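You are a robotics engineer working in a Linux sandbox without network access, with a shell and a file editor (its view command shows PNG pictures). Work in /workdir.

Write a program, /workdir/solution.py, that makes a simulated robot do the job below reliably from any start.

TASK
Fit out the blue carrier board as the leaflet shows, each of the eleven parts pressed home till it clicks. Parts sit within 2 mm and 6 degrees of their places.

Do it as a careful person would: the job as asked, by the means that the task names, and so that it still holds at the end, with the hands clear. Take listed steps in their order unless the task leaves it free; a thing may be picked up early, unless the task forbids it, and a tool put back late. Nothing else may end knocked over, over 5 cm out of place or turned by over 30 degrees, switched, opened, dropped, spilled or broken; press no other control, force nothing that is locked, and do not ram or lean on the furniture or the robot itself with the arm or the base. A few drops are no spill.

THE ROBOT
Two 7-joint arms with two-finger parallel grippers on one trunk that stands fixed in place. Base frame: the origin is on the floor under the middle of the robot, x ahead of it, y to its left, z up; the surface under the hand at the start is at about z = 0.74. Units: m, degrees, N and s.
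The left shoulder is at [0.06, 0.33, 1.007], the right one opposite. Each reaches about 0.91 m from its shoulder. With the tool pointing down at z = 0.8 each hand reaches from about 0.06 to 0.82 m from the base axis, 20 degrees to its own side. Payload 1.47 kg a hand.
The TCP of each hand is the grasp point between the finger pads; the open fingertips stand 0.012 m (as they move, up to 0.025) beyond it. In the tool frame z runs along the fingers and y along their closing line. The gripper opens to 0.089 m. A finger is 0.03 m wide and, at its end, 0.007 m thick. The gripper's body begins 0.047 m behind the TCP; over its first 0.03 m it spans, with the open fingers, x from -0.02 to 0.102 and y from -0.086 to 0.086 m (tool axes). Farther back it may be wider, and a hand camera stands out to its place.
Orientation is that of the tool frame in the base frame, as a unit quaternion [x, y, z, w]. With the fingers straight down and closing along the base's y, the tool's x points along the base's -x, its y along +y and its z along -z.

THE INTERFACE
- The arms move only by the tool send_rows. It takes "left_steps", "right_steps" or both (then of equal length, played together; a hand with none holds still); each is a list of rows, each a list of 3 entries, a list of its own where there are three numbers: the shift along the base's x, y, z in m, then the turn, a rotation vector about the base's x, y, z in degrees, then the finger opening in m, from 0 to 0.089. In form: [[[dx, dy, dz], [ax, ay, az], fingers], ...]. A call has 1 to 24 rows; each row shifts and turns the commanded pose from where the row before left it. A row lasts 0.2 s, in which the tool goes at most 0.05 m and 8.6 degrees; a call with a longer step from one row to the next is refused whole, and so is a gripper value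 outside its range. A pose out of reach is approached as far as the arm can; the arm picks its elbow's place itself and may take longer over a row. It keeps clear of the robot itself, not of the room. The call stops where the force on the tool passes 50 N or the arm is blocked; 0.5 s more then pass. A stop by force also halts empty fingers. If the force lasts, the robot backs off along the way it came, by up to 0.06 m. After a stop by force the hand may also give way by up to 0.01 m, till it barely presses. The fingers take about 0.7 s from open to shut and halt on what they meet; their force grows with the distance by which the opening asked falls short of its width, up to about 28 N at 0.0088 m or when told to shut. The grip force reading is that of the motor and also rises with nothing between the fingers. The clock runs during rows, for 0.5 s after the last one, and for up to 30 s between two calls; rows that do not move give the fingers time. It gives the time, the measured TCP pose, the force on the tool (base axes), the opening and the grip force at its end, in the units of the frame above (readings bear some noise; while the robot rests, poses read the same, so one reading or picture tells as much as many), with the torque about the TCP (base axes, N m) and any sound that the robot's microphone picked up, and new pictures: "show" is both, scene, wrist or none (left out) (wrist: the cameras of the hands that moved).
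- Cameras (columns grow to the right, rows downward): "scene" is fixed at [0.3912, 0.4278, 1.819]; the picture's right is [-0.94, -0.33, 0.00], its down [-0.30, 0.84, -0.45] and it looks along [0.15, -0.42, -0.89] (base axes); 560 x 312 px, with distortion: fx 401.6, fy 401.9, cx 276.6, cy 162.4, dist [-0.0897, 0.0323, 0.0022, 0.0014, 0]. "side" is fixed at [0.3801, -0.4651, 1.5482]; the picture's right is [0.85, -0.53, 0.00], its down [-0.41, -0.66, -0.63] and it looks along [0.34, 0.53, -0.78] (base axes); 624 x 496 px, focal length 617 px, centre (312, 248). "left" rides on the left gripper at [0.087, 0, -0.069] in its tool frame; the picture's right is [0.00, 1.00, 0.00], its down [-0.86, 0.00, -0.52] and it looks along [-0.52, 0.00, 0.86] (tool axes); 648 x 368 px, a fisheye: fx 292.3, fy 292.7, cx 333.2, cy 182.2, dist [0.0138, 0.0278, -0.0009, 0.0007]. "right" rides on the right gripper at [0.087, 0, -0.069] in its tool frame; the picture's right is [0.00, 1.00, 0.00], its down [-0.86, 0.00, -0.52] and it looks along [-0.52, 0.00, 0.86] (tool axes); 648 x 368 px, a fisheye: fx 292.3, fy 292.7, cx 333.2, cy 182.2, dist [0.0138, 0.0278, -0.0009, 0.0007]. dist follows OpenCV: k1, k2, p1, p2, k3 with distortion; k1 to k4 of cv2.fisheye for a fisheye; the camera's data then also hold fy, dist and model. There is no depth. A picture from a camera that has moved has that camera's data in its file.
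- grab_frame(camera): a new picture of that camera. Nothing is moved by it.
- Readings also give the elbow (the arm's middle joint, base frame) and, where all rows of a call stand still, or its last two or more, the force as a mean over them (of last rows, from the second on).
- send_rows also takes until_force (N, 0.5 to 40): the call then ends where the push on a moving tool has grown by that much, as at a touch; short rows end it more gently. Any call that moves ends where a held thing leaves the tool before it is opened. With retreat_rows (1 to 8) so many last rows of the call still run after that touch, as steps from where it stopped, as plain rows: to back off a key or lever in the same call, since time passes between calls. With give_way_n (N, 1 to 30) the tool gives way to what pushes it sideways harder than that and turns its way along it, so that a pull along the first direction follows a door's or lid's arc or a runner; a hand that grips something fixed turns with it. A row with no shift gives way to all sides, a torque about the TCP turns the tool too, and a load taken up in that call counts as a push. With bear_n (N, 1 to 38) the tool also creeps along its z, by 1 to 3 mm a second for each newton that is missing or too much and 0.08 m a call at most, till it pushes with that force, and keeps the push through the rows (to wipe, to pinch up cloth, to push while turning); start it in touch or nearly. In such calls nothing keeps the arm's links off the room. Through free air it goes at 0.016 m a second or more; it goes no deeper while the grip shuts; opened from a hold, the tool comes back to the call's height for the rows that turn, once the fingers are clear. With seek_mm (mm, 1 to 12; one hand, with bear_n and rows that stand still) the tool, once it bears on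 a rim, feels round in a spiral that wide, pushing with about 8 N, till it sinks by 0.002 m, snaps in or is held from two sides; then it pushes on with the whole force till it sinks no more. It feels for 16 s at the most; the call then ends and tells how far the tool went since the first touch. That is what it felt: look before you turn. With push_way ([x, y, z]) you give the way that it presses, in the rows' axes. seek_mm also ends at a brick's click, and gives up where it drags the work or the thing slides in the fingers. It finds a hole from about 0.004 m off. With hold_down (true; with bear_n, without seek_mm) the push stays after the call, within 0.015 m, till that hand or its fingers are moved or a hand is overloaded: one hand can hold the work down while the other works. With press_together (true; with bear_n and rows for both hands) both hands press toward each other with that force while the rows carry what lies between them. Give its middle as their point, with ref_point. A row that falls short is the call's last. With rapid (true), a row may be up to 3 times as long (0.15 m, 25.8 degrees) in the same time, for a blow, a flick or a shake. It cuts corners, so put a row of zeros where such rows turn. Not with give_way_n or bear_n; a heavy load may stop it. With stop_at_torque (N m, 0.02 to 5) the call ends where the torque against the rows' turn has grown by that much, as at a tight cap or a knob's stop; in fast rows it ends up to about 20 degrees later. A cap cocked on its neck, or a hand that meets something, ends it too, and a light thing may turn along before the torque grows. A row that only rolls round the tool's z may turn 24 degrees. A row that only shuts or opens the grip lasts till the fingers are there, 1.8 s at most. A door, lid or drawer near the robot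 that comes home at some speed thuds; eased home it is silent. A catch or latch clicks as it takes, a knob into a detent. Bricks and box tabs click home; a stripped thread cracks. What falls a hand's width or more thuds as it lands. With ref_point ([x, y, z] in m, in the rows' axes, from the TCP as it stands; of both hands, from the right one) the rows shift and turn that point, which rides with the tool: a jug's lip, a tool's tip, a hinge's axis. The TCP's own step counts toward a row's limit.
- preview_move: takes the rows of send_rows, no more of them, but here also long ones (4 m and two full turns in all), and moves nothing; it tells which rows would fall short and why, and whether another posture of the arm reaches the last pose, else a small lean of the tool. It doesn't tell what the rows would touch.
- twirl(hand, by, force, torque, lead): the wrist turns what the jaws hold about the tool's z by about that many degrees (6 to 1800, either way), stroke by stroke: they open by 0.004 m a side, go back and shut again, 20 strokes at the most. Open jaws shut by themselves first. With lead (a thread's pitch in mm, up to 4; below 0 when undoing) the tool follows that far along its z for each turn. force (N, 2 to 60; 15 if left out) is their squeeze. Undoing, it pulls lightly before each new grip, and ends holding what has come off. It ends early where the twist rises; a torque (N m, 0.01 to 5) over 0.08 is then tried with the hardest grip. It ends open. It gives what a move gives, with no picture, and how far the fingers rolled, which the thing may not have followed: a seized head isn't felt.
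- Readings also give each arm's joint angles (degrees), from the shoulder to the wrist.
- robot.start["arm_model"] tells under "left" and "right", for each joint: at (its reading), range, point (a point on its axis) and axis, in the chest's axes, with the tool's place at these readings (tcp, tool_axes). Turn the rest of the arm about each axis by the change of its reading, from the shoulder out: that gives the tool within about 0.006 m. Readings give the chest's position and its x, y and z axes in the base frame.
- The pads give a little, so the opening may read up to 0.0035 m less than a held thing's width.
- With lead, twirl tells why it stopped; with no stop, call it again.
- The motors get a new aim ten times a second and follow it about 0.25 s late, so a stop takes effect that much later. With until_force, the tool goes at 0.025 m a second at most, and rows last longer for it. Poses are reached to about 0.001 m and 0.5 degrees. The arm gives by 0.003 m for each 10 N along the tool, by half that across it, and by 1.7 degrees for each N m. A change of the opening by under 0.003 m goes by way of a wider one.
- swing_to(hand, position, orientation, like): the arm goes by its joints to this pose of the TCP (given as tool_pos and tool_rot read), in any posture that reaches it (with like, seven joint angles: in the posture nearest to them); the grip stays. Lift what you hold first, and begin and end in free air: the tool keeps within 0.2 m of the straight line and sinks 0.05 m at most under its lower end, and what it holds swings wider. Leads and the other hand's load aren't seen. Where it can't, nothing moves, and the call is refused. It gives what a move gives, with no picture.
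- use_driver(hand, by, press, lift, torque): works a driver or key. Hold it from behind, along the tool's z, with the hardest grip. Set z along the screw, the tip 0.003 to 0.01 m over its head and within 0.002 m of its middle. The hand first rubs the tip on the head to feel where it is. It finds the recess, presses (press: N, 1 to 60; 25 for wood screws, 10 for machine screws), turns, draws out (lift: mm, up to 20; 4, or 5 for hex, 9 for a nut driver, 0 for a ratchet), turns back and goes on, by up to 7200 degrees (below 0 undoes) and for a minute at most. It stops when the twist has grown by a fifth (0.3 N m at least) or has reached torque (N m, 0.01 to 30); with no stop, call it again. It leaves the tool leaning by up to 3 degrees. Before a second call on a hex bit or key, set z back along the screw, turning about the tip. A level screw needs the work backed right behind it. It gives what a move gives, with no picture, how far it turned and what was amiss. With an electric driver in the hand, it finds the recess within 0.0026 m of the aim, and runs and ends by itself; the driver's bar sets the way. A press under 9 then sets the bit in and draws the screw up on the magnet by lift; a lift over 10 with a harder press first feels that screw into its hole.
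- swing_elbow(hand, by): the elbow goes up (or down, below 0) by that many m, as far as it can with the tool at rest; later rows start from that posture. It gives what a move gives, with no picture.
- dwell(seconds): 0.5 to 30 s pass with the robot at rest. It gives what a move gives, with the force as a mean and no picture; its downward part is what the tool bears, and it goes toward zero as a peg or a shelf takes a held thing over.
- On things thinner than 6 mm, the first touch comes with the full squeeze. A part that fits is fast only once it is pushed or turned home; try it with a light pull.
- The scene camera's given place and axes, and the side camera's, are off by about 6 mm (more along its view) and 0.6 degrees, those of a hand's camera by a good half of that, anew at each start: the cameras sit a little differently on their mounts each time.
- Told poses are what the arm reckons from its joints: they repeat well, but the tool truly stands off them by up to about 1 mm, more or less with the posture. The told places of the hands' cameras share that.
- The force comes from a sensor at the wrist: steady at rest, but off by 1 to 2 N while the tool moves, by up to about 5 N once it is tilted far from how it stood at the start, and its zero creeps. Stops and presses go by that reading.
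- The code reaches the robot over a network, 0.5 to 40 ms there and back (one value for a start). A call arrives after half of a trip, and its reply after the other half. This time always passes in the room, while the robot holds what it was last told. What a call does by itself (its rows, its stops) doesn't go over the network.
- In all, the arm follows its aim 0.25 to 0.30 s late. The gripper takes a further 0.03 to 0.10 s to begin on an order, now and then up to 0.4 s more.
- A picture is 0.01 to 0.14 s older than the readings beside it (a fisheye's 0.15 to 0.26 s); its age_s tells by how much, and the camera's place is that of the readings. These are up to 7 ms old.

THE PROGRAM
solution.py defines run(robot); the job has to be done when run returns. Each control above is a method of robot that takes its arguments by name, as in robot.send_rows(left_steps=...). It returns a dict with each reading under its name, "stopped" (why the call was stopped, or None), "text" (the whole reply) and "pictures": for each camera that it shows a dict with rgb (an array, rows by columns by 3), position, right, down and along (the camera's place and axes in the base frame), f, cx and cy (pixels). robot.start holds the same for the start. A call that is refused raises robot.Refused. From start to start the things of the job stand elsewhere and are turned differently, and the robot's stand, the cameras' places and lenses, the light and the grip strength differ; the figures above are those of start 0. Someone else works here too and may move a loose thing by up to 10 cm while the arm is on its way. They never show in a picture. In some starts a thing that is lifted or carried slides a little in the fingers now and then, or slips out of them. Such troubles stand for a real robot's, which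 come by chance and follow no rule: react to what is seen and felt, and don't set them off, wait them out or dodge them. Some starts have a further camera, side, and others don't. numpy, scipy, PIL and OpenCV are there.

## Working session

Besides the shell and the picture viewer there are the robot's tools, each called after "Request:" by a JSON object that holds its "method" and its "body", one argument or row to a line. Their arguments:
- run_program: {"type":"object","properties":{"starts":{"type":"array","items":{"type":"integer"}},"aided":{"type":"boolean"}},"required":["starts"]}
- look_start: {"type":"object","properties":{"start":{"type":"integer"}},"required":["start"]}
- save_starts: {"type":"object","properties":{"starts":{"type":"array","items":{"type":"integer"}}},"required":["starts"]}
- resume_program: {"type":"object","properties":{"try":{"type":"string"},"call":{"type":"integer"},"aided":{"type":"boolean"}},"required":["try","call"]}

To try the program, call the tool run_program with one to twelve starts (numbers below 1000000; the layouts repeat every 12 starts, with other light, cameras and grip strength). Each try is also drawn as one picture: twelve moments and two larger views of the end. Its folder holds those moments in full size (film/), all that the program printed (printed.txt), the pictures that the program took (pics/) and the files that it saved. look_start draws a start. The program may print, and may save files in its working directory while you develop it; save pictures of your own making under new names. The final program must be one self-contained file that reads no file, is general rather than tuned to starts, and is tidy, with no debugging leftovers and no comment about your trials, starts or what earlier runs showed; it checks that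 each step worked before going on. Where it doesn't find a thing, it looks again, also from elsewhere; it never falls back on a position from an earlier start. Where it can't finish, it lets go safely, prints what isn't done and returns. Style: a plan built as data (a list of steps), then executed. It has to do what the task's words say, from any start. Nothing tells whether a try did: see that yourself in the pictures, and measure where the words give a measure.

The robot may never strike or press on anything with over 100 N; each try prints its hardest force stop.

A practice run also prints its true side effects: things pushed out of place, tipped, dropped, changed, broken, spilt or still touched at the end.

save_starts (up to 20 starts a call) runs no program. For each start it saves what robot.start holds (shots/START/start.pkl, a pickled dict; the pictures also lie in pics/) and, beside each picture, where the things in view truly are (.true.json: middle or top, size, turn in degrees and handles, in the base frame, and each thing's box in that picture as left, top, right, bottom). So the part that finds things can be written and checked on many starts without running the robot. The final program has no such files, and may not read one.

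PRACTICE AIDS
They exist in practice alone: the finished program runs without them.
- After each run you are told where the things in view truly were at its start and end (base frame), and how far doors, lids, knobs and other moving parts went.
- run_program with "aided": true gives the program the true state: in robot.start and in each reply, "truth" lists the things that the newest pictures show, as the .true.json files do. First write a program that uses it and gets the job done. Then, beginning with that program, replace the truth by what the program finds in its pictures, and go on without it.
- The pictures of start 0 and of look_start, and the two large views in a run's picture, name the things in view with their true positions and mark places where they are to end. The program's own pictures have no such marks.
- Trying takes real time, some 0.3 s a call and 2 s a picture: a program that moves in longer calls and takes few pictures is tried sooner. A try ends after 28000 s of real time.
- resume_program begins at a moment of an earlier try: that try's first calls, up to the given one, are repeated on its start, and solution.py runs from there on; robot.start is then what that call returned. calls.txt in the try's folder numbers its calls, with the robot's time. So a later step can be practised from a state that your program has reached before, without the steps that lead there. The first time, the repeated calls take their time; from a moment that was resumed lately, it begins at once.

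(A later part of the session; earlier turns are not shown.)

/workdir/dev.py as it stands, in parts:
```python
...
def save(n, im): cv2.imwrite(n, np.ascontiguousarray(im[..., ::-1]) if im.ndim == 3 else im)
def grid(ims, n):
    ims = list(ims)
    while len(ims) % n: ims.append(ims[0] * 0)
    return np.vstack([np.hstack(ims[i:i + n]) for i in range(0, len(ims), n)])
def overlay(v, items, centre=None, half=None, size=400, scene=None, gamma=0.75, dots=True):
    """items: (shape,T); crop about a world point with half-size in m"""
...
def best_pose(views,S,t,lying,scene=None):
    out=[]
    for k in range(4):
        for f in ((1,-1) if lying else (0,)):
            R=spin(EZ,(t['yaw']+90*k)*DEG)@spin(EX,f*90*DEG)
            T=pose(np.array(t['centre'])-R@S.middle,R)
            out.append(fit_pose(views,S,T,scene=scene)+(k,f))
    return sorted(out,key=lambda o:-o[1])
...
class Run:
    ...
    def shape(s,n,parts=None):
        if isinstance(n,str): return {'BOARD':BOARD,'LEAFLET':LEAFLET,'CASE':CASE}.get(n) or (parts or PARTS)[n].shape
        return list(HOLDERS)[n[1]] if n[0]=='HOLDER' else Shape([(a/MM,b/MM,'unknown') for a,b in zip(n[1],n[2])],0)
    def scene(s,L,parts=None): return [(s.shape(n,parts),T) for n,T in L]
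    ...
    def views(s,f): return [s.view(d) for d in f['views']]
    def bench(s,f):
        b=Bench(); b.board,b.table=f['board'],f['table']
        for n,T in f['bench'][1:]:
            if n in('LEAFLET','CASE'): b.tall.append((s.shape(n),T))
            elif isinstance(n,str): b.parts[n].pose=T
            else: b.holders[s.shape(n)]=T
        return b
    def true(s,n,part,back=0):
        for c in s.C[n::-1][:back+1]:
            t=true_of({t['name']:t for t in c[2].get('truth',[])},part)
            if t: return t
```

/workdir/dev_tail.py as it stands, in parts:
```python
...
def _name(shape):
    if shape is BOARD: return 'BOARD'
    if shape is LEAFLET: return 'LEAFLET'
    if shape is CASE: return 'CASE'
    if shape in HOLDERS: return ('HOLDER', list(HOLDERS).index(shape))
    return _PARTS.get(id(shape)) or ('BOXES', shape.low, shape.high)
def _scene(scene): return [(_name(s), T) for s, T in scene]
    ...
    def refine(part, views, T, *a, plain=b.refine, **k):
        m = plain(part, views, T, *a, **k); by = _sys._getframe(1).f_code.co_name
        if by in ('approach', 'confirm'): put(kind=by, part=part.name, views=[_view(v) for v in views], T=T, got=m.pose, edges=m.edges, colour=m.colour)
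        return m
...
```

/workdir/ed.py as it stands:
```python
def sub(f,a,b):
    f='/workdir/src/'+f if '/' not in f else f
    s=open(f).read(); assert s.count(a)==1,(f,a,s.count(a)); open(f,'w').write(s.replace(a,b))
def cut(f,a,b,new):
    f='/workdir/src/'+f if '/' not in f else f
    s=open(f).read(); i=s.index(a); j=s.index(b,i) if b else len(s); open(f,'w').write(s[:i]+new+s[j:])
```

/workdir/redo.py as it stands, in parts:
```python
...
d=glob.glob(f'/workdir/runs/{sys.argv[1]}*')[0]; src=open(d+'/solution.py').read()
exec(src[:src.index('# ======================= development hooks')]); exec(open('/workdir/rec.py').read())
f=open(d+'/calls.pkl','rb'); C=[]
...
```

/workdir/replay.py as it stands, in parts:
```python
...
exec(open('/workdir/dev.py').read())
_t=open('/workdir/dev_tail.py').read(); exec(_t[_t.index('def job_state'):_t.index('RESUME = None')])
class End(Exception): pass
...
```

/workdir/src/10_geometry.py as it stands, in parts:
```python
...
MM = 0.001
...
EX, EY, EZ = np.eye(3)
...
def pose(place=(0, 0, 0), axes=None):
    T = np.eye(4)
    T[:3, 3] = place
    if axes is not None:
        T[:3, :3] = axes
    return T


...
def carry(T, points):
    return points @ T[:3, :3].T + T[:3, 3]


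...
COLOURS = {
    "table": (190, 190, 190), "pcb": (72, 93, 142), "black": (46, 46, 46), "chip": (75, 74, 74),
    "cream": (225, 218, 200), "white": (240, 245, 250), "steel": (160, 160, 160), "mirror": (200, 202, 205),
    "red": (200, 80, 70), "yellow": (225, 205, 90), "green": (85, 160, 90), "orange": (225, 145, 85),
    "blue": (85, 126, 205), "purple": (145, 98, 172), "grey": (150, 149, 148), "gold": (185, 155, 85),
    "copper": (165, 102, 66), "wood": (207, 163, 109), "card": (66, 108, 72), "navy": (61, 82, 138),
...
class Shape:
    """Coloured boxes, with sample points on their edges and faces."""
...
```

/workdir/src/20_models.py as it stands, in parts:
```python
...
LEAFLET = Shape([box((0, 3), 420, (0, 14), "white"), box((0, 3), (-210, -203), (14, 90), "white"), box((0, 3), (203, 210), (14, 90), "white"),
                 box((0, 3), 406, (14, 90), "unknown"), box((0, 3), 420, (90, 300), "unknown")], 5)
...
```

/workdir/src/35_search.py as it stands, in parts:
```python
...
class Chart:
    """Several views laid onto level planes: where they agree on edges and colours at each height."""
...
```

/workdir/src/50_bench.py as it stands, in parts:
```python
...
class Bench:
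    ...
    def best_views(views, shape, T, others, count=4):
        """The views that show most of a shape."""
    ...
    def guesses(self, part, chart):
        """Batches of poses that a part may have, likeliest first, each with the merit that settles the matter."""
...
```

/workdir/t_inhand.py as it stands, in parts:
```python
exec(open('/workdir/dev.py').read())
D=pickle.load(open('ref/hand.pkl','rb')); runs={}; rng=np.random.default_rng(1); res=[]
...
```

View /workdir/v/a.png

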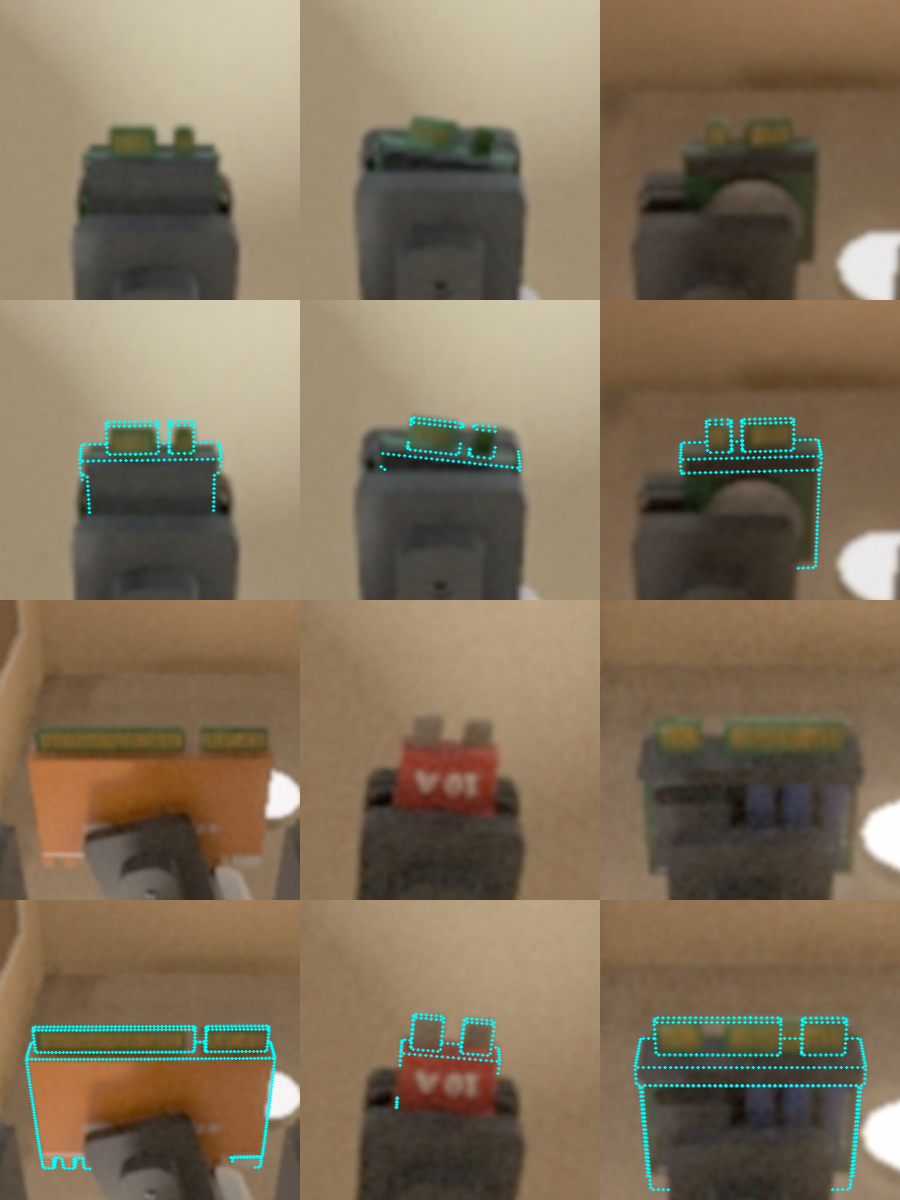

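```bash
cd /workdir && python3 - <<'E'
exec(open('/workdir/ed.py').read())
for f in ('/workdir/rec.py','/workdir/dev_tail.py'): sub(f,"('BOXES', shape.low, shape.high)","('BOXES', shape.low, shape.high, shape.paint)")
sub('/workdir/dev.py',"Shape([(a/MM,b/MM,'unknown') for a,b in zip(n[1],n[2])],0)","Shape([(a/MM,b/MM,list(COLOURS)[n[3][k]] if len(n)>3 else 'finger') for k,(a,b) in enumerate(zip(n[1],n[2]))],0)")
E
cat > /tmp/a.py <<'E'
exec(open('/workdir/dev.py').read())
R=Run('016_start0'); f=[f for f in R.F if f['kind']=='find' and f['part']=='relay'][0]; vs=R.views(f); b=R.bench(f); p=b.parts['relay']; t=R.true(0,'relay')
print([(s is LEAFLET,T[:3,3]) for s,T in b.tall])
ch=Chart(vs,[x for x in b.scene() if not any(x[0] is q.shape for q in b.parts.values())],b.board[:3,3]-EX*0.03,0.33,1.25*MM)
for G,enough in itertools.islice(b.guesses(p,ch),2):
    for T in G: m=b.refine(p,vs,T); print(carry(T,p.shape.middle).round(3),f'{m.edges:.2f} {m.colour:.2f} {m.merit:.2f}')
    print()
o=best_pose(b.best_views(vs,p.shape,pose(t['centre']),b.scene(p)),p.shape,t,True,b.scene(p))[0]; m=b.refine(p,vs,o[0]); print('true',m.edges,m.colour,m.merit)
save('v/a.png',grid([overlay(v,[(p.shape,o[0])],np.array(t['centre']),0.05,230,dots=False) for v in vs],6))
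E
python3 /tmp/a.py
```

```text
[(True, array([0.8553, 0.0076, 0.7444])), (False, array([0.8092, 0.259 , 0.7393]))]
[0.641 0.306 0.747] 0.19 0.94 0.11
[ 0.825 -0.28   0.747] 0.29 0.40 0.10
[0.648 0.305 0.747] 0.17 0.80 0.09
[ 0.773 -0.05   0.747] 0.23 0.80 0.13
[ 0.773 -0.05   0.747] 0.19 0.80 0.10
[ 0.813 -0.058  0.747] 0.13 0.89 0.06
[ 0.825 -0.278  0.747] 0.27 0.38 0.09
[ 0.84  -0.279  0.747] 0.21 0.48 0.08

[ 0.8   -0.042  0.751] 0.27 0.76 0.15
[ 0.797 -0.035  0.751] 0.30 0.73 0.17
[ 0.793 -0.033  0.751] 0.34 0.77 0.20
[ 0.793 -0.033  0.751] 0.34 0.77 0.20
[ 0.802 -0.035  0.751] 0.30 0.77 0.18
[ 0.79  -0.025  0.751] 0.34 0.78 0.21
[ 0.787 -0.037  0.751] 0.36 0.73 0.22
[ 0.798 -0.042  0.751] 0.27 0.76 0.15

true 0.5213428269161424 0.9602904591741516 0.4168139572089768
```

View /workdir/v/a.png

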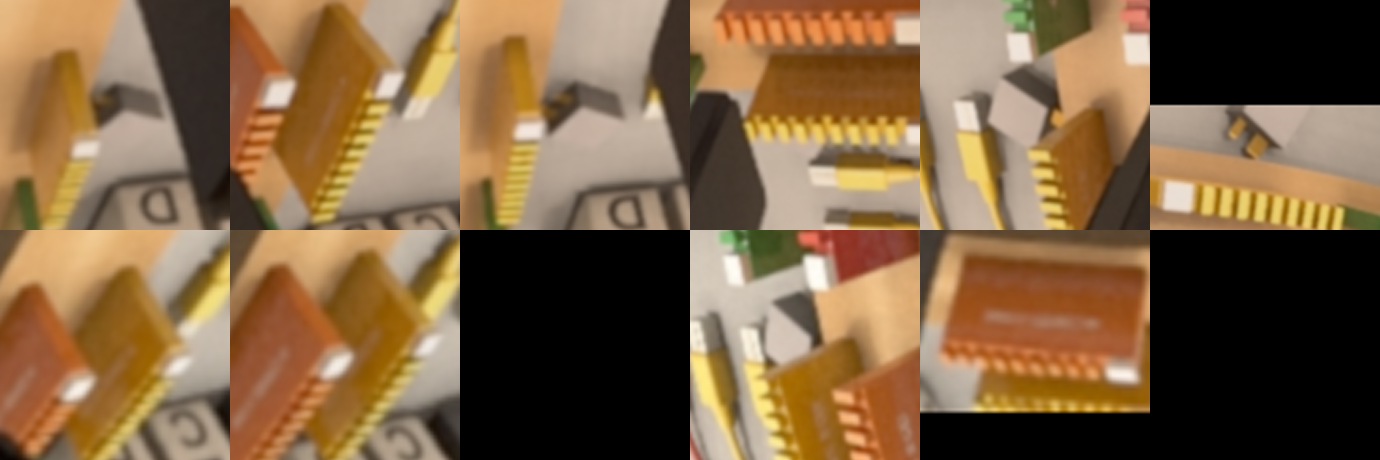

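```bash
cd /workdir && wc -l src/*.py && ls
```

```text
  206 src/10_geometry.py
   54 src/20_models.py
   79 src/25_parts.py
  249 src/30_vision.py
   89 src/35_search.py
  266 src/40_arm.py
  210 src/50_bench.py
  115 src/55_grips.py
  421 src/60_job.py
 1689 total
__pycache__
ba0.pkl
ba0.py
build.sh
cal8.pkl
cal8b.pkl
cal_all.pkl
crops.py
d8.py
dev.py
dev_tail.py
ed.py
exp1.py
exp2.py
exp_common.py
exp_survey.py
fit1.py
g0.py
k8.py
lib0.py
mk_hand.py
p8.pkl
pics
rec.py
redo.py
ref
replay.py
resume.py
runs
s0.py
shots
solution.py
src
src_old1
src_old2
start0
t_all.sh
t_cal.py
t_calls.py
t_cmd.py
t_dim.py
t_find.py
t_grip.py
t_hand.py
t_inhand.py
t_pal.py
t_ref.py
t_sheet.py
t_slide.py
t_swing.py
v
```

```bash
cd /workdir && cat src/10_geometry.py src/20_models.py src/25_parts.py
```

```text
"""Fits out the carrier board: finds the eleven parts, stands up those that lie, and presses each home."""
import contextlib
import itertools
from dataclasses import dataclass, field

import cv2
import numpy as np
from scipy import ndimage
from scipy.spatial.transform import Rotation

MM = 0.001
DEG = np.pi / 180
EX, EY, EZ = np.eye(3)


class Trouble(Exception):
    """A step did not work out as it should."""


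# ---------------------------------------------------------------- poses (4 x 4 matrices)

def spin(axis, angle):
    """The matrix of a turn about a unit axis, in radians."""
    x, y, z = axis
    cross = np.array([[0, -z, y], [z, 0, -x], [-y, x, 0]])
    return np.eye(3) + np.sin(angle) * cross + (1 - np.cos(angle)) * cross @ cross


def pose(place=(0, 0, 0), axes=None):
    T = np.eye(4)
    T[:3, 3] = place
    if axes is not None:
        T[:3, :3] = axes
    return T


def turned(axis, degrees):
    return pose(axes=spin(axis, degrees * DEG))


def inverse(T):
    return pose(-T[:3, :3].T @ T[:3, 3], T[:3, :3].T)


def carry(T, points):
    return points @ T[:3, :3].T + T[:3, 3]


def shifted(T, by):
    """The pose moved along the base axes."""
    return pose(T[:3, 3] + by, T[:3, :3])


def twist(v):
    """The pose given by a shift and a rotation vector."""
    angle = np.linalg.norm(v[3:])
    return pose(v[:3], spin(v[3:] / angle, angle) if angle > 1e-12 else None)


def nudged(T, v):
    """The pose shifted and turned about its own origin, along the outer axes."""
    return pose(T[:3, 3] + v[:3], twist(v)[:3, :3] @ T[:3, :3])


def difference(A, B):
    """The shift and rotation vector that nudge pose A into pose B."""
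    return np.r_[B[:3, 3] - A[:3, 3], Rotation.from_matrix(B[:3, :3] @ A[:3, :3].T).as_rotvec()]


def gap(A, B):
    """How far two poses are apart, in m and degrees."""
    v = difference(A, B)
    return np.linalg.norm(v[:3]), np.linalg.norm(v[3:]) / DEG


def unit(v):
    return v / (np.linalg.norm(v, axis=-1, keepdims=True) + 1e-12)


def aligned(T, pivot, direction):
    """The pose turned about a point of its own till its nearest axis lies along a direction."""
    parts = direction @ T[:3, :3]
    axis = np.abs(parts).argmax()
    normal = np.cross(T[:3, axis] * np.sign(parts[axis]), direction)
    R = spin(unit(normal), np.arcsin(np.linalg.norm(normal))) @ T[:3, :3]
    return pose(carry(T, pivot) - R @ pivot, R)


def spread(shift_mm, turn_deg):
    """Standard deviations of a pose."""
    return np.r_[np.ones(3) * shift_mm * MM, np.ones(3) * turn_deg * DEG]


# ---------------------------------------------------------------- shapes

COLOURS = {
    "table": (190, 190, 190), "pcb": (72, 93, 142), "black": (46, 46, 46), "chip": (75, 74, 74),
    "cream": (225, 218, 200), "white": (240, 245, 250), "steel": (160, 160, 160), "mirror": (200, 202, 205),
    "red": (200, 80, 70), "yellow": (225, 205, 90), "green": (85, 160, 90), "orange": (225, 145, 85),
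    "blue": (85, 126, 205), "purple": (145, 98, 172), "grey": (150, 149, 148), "gold": (185, 155, 85),
    "copper": (165, 102, 66), "wood": (207, 163, 109), "card": (66, 108, 72), "navy": (61, 82, 138),
    "finger": (35, 34, 33), "coin": (180, 180, 180), "unknown": (128, 128, 128),
}
PAINT = {name: index for index, name in enumerate(COLOURS)}
SHADES = np.log((np.array(list(COLOURS.values())) + 12) / 202.0)
TINT = unit(np.array([[2, -1, -1], [0, 1, -1]])).T


def box(x, y, z, colour):
    """A box in mm; x and y are each a (from, to) pair or a width about zero."""
    x, y = [(-a / 2, a / 2) if np.isscalar(a) else a for a in (x, y)]
    return (x[0], y[0], z[0]), (x[1], y[1], z[1]), colour


def about(middle, width):
    return middle - width / 2, middle + width / 2


class Shape:
    """Coloured boxes, with sample points on their edges and faces."""

    def __init__(self, boxes, step=1.5):
        self.low = np.array([b[0] for b in boxes]) * MM
        self.high = np.array([b[1] for b in boxes]) * MM
        self.paint = np.array([PAINT[b[2]] for b in boxes])
        self.bounds = np.array([self.low.min(0), self.high.max(0)])
        self.middle = self.bounds.mean(0)
        self.radius = np.linalg.norm(self.bounds[1] - self.middle)
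        self.corners = np.array([c for a, b in zip(self.low, self.high) for c in itertools.product(*zip(a, b))])
        if step:
            self.edges, self.ways = self._sample_edges(step * MM)
            self.faces = self._sample_faces(2 * step * MM)

    @staticmethod
    def _ticks(a, b, step):
        count = max(1, round((b - a) / step))
        return a + (np.arange(count) + 0.5) * (b - a) / count

    def _sample_edges(self, step):
        points, ways = [], []
        for low, high in zip(self.low, self.high):
            for axis in np.flatnonzero(high - low > step):
                spans = list(zip(low, high))
                spans[axis] = self._ticks(low[axis], high[axis], step)
                new = list(itertools.product(*spans))
                points += new
                ways += [np.eye(3)[axis]] * len(new)
        return np.array(points), np.array(ways)

    def _sample_faces(self, step):
        points = []
        for low, high in zip(self.low, self.high):
            for axis in range(3):
                spans = [self._ticks(a, b, step) for a, b in zip(low, high)]
                spans[axis] = (low[axis], high[axis])
                points += itertools.product(*spans)
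        return np.array(points)

    def hit(self, eye, rays):
        """Distance, paint and face axis where unit rays first meet the shape."""
        scale = 1 / np.where(np.abs(rays) < 1e-9, 1e-9, rays)
        entry, near, far = [], -np.inf, np.inf
        for axis in range(3):
            a = np.outer(scale[:, axis], self.low[:, axis] - eye[axis])
            b = np.outer(scale[:, axis], self.high[:, axis] - eye[axis])
            entry.append(np.minimum(a, b))
            near, far = np.maximum(near, entry[-1]), np.minimum(far, np.maximum(a, b))
        near[(near > far) | (near < 0)] = np.inf
        rows, first = np.arange(len(rays)), near.argmin(1)
        return near[rows, first], self.paint[first], np.argmax([e[rows, first] for e in entry], 0)

    def headroom(self, points, way):
        """How far points can go along a way till the first enters the shape; below zero if it has gone too far."""
        scale = 1 / np.where(np.abs(way) < 1e-9, 1e-9, way)
        near, far = -np.inf, np.inf
        for axis in range(3):
            a, b = (np.subtract.outer(side[:, axis], points[:, axis]) * scale[axis] for side in (self.low, self.high))
            near, far = np.maximum(near, np.minimum(a, b)), np.minimum(far, np.maximum(a, b))
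        return near[near < far].min(initial=np.inf)

    def clearance(self, points):
        """The distance of each point from the shape; below zero inside it."""
        out = np.maximum(self.low - points[:, None], points[:, None] - self.high)
        return (np.linalg.norm(np.maximum(out, 0), axis=2) + np.minimum(out.max(2), 0)).min(1)


def within_reach(shape, T, point, reach):
    return np.linalg.norm(carry(T, shape.middle) - point) < shape.radius + reach


def trace(scene, eye, points):
    """Distance, paint and a face tag of what is seen toward each point; a scene lists (shape, pose)."""
    rays = unit(points - eye)
    depth = np.full(len(rays), np.inf)
    paint, tag = np.full(len(rays), PAINT["table"]), np.full(len(rays), -1)
    for index, (shape, T) in enumerate(scene):
        to_middle = carry(T, shape.middle) - eye
        near = np.flatnonzero(to_middle @ to_middle - (rays @ to_middle) ** 2 < shape.radius ** 2)
        if len(near):
            distance, colour, axis = shape.hit(carry(inverse(T), eye), rays[near] @ T[:3, :3])
            first = distance < depth[near]
            near = near[first]
            depth[near], paint[near], tag[near] = distance[first], colour[first], (index * 3 + axis)[first]
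    return depth, paint, tag


# ---------------------------------------------------------------- the hand

CAMERA = pose((0.087, 0, -0.069), np.array([[0, 1, 0], [-0.8562, 0, -0.5166], [-0.5166, 0, 0.8562]]).T)
DOWN = np.diag([-1.0, 1.0, -1.0])
PALM = [box((-25, 35), 106, (-170, -45), "unknown"), box((-58, -25), 80, (-170, -78), "unknown"),
        box((35, 102), 64, (-110, -47), "unknown")]


def tip_length(opening):
    """How far the fingertips stand beyond the TCP; they swing on an arc."""
    return np.sqrt(0.0544 ** 2 - (opening / 2 - 0.009) ** 2) - 0.029


def finger_boxes(opening):
    tip, half = tip_length(opening) / MM, opening / 2 / MM
    boxes = []
    for sign in (-1, 1):
        def span(a, b):
            return sorted((sign * (half + a), sign * (half + b)))
        boxes += [box(28.4, span(0, 1.5), (tip - 37.6, tip), "finger"),
                  box(30, span(1.5, 7.7), (tip - 38, tip), "finger"),
                  box(19, span(7.7, 12.8), (tip - 38, tip - 8), "finger"),
                  box(32, span(1, 20), (tip - 56, tip - 37), "unknown"),
                  box(32, span(max(-8, 6 - half), 42), (tip - 80, tip - 49), "unknown")]
    return boxes


# ---------------------------------------------------------------- the bench

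def board_boxes():
    boxes = [box(229, 171, (-1.6, 0), "pcb")]
    for y in (60, 20, -20, -60):
        boxes += [box(about(70, 72), about(y, 9.4), (0, 9), "black"), box(about(-8, 12.4), about(y, 12.4), (0, 0.05), "chip")]
    boxes += [box(about(-84, 45.2), about(60, 9.8), (0, 9.5), "cream"), box(about(-92, 24), about(20, 17), (0, 10.3), "black"),
              box(about(-92, 21.8), about(-20, 8), (0, 10.3), "black"), box(about(-92, 21.8), about(-60, 8), (0, 10.3), "black"),
              box(about(-47, 23.2), about(-20, 8.6), (0, 8.4), "cream"), box(about(-47, 13.7), about(-60, 7.4), (0, 9.4), "steel"),
              box(about(-50, 23.8), about(26, 23.8), (0, 1.5), "mirror"),
              box((-67.5, -65.2), about(26, 35), (0, 3.5), "black"), box((-34.8, -32.5), about(26, 35), (0, 3.5), "black"),
              box(about(-50, 35), (8.5, 10.8), (0, 3.5), "black"), box(about(-50, 35), (41.2, 43.5), (0, 3.5), "black"),
              box(229, (85.5, 91.4), (-20, 0.2), "steel"), box(229, (-91.4, -85.5), (-20, 0.2), "steel"),
              box(229, (91, 103), (-20, -18), "steel"), box(229, (-103, -91), (-20, -18), "steel")]
    return boxes


TABLE_HEIGHT, BOARD_HEIGHT, HOLDER_HEIGHT = 0.74, 0.02, 0.014
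BOARD = Shape(board_boxes(), 3)
UNDER_BOARD = Shape([box(210, 171, (-25, 0), "unknown")], 0)
HOLDERS = {Shape([box(length, 72, (0, HOLDER_HEIGHT / MM), "wood")], 3): slots
           for length, slots in ((275, (-92, -2.5, 2.5, 92)), (140, (-40, 40)))}
LEAFLET = Shape([box((0, 3), 420, (0, 14), "white"), box((0, 3), (-210, -203), (14, 90), "white"), box((0, 3), (203, 210), (14, 90), "white"),
                 box((0, 3), 406, (14, 90), "unknown"), box((0, 3), 420, (90, 300), "unknown")], 5)
CASE = Shape([box(93, 34, (0, 82), "cream")], 3)


# ---------------------------------------------------------------- the parts
# Each is drawn as it sits on the board: the origin is in the middle of its shoulder, and its contacts point down.

def module_boxes(colour):
    return ([box((-32.7, 33), 8, (0, 35.6), colour), box((-32.5, -23.8), 8, (35.6, 40), "white"),
             box((-31, -14.5), 1.6, (-7, 0), "gold"), box((-11.5, 31), 1.6, (-7, 0), "gold")]
            + [box(about(31.2 - 6.23 * k, 3.4), 8, (35.6, 40), colour) for k in range(9)])


def fuse_boxes(colour):
    return [box(18.3, 5, (0, 12.5), colour), box(19.2, 6, (12.5, 15), colour),
            box((-7.4, -1.9), 1.4, (-6.7, 0), "mirror"), box((1.9, 7.4), 1.4, (-6.7, 0), "mirror")]


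def cooler_boxes():
    return [box(30, 30, (0, 3), "copper")] + [box(about(3.57 * k, 1.4), 30, (3, 18), "copper") for k in range(-4, 5)]


def relay_boxes():
    return [box(22.6, 15.6, (0, 25.9), "grey"), box((-8.2, -1.8), 1.6, (-7, 0), "gold"), box((4.4, 8.1), 1.6, (-7, 0), "gold")]


def power_boxes():
    return [box(42, 1.6, (3, 30), "card"), box(42, 10, (0, 4), "chip"), box(40, (0.8, 5), (4, 29.5), "mirror"),
            box((-17.5, 5.5), 1.6, (-7, 0), "gold"), box((9.5, 17.5), 1.6, (-7, 0), "gold"),
            box((3.8, 18.2), (-6.5, -0.8), (9, 25), "grey")] + [box(about(x, 4), (-5.2, -0.8), (4, 26), "navy") for x in (-16.7, -9.7, -2.7)]


def clock_boxes():
    return [box(26, 1.6, (3, 28), "card"), box(26, 6, (0, 3), "black"), box(23.6, (0.8, 3), (3, 27), "black"),
            box(19, (-3.8, -0.8), (9, 23), "coin"), box(12, (-3.8, -0.8), (6, 26), "coin"),
            box((-8, 1.5), 1.6, (-6, 0), "gold"), box((3.5, 8), 1.6, (-6, 0), "gold")]


def radio_boxes():
    return [box(15.6, 7.7, (0, 31.8), "purple"), box(8, 2.4, (-7, 0), "mirror")]


@dataclass(eq=False)
class Part:
    """A part, its seat on the board, and how far above its shoulder the fingertips end when they fit it."""
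    name: str
    shape: Shape
    seat: np.ndarray
    tips: float
    slotted: bool = False
    reversible: bool = False
    stances: tuple = (0, 1)
    pose: np.ndarray = None
    last: np.ndarray = None
    home: bool = False

    def __post_init__(self):
        low, high = np.maximum(self.shape.bounds[0], [-1, -1, 0]), self.shape.bounds[1]
        self.body = Shape([(low / MM, high / MM, "unknown")], 0)
        ticks = [np.arange(a + 0.5 * MM, b, MM) for a, b in zip(low, high)]
        self.sections = [np.array(list(itertools.product(*ticks[:k], [self.body.middle[k]], *ticks[k + 1:]))) for k in range(3)]

    def alike(self, T):
        """The poses that come to the same as this one."""
        return [T, T @ turned(EZ, 180)] if self.reversible else [T]


def make_parts():
    def part(name, boxes, seat, tips, **kind):
        return Part(name, Shape(boxes, 1.0), pose(np.array(seat) * MM), tips * MM, **kind)

    parts = [part(f"{colour} module", module_boxes(colour), (70, y, 10.1), 15, slotted=True)
             for colour, y in (("red", 60), ("yellow", 20), ("green", -20), ("orange", -60))]
    parts += [part("cooler", cooler_boxes(), (-50, 26, 1.5), 7, reversible=True, stances=(2,)),
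              part("radio", radio_boxes(), (-47, -60, 9.4), 15, slotted=True, reversible=True),
              part("clock", clock_boxes(), (-47, -20, 8.4), 11, slotted=True),
              part("relay", relay_boxes(), (-92, 20, 10.2), 13),
              part("power module", power_boxes(), (-84, 60, 9.3), 14),
              part("blue fuse", fuse_boxes("blue"), (-92, -60, 10.2), 7.5, reversible=True),
              part("red fuse", fuse_boxes("red"), (-92, -20, 10.2), 7.5, reversible=True)]
    return {p.name: p for p in parts}
```

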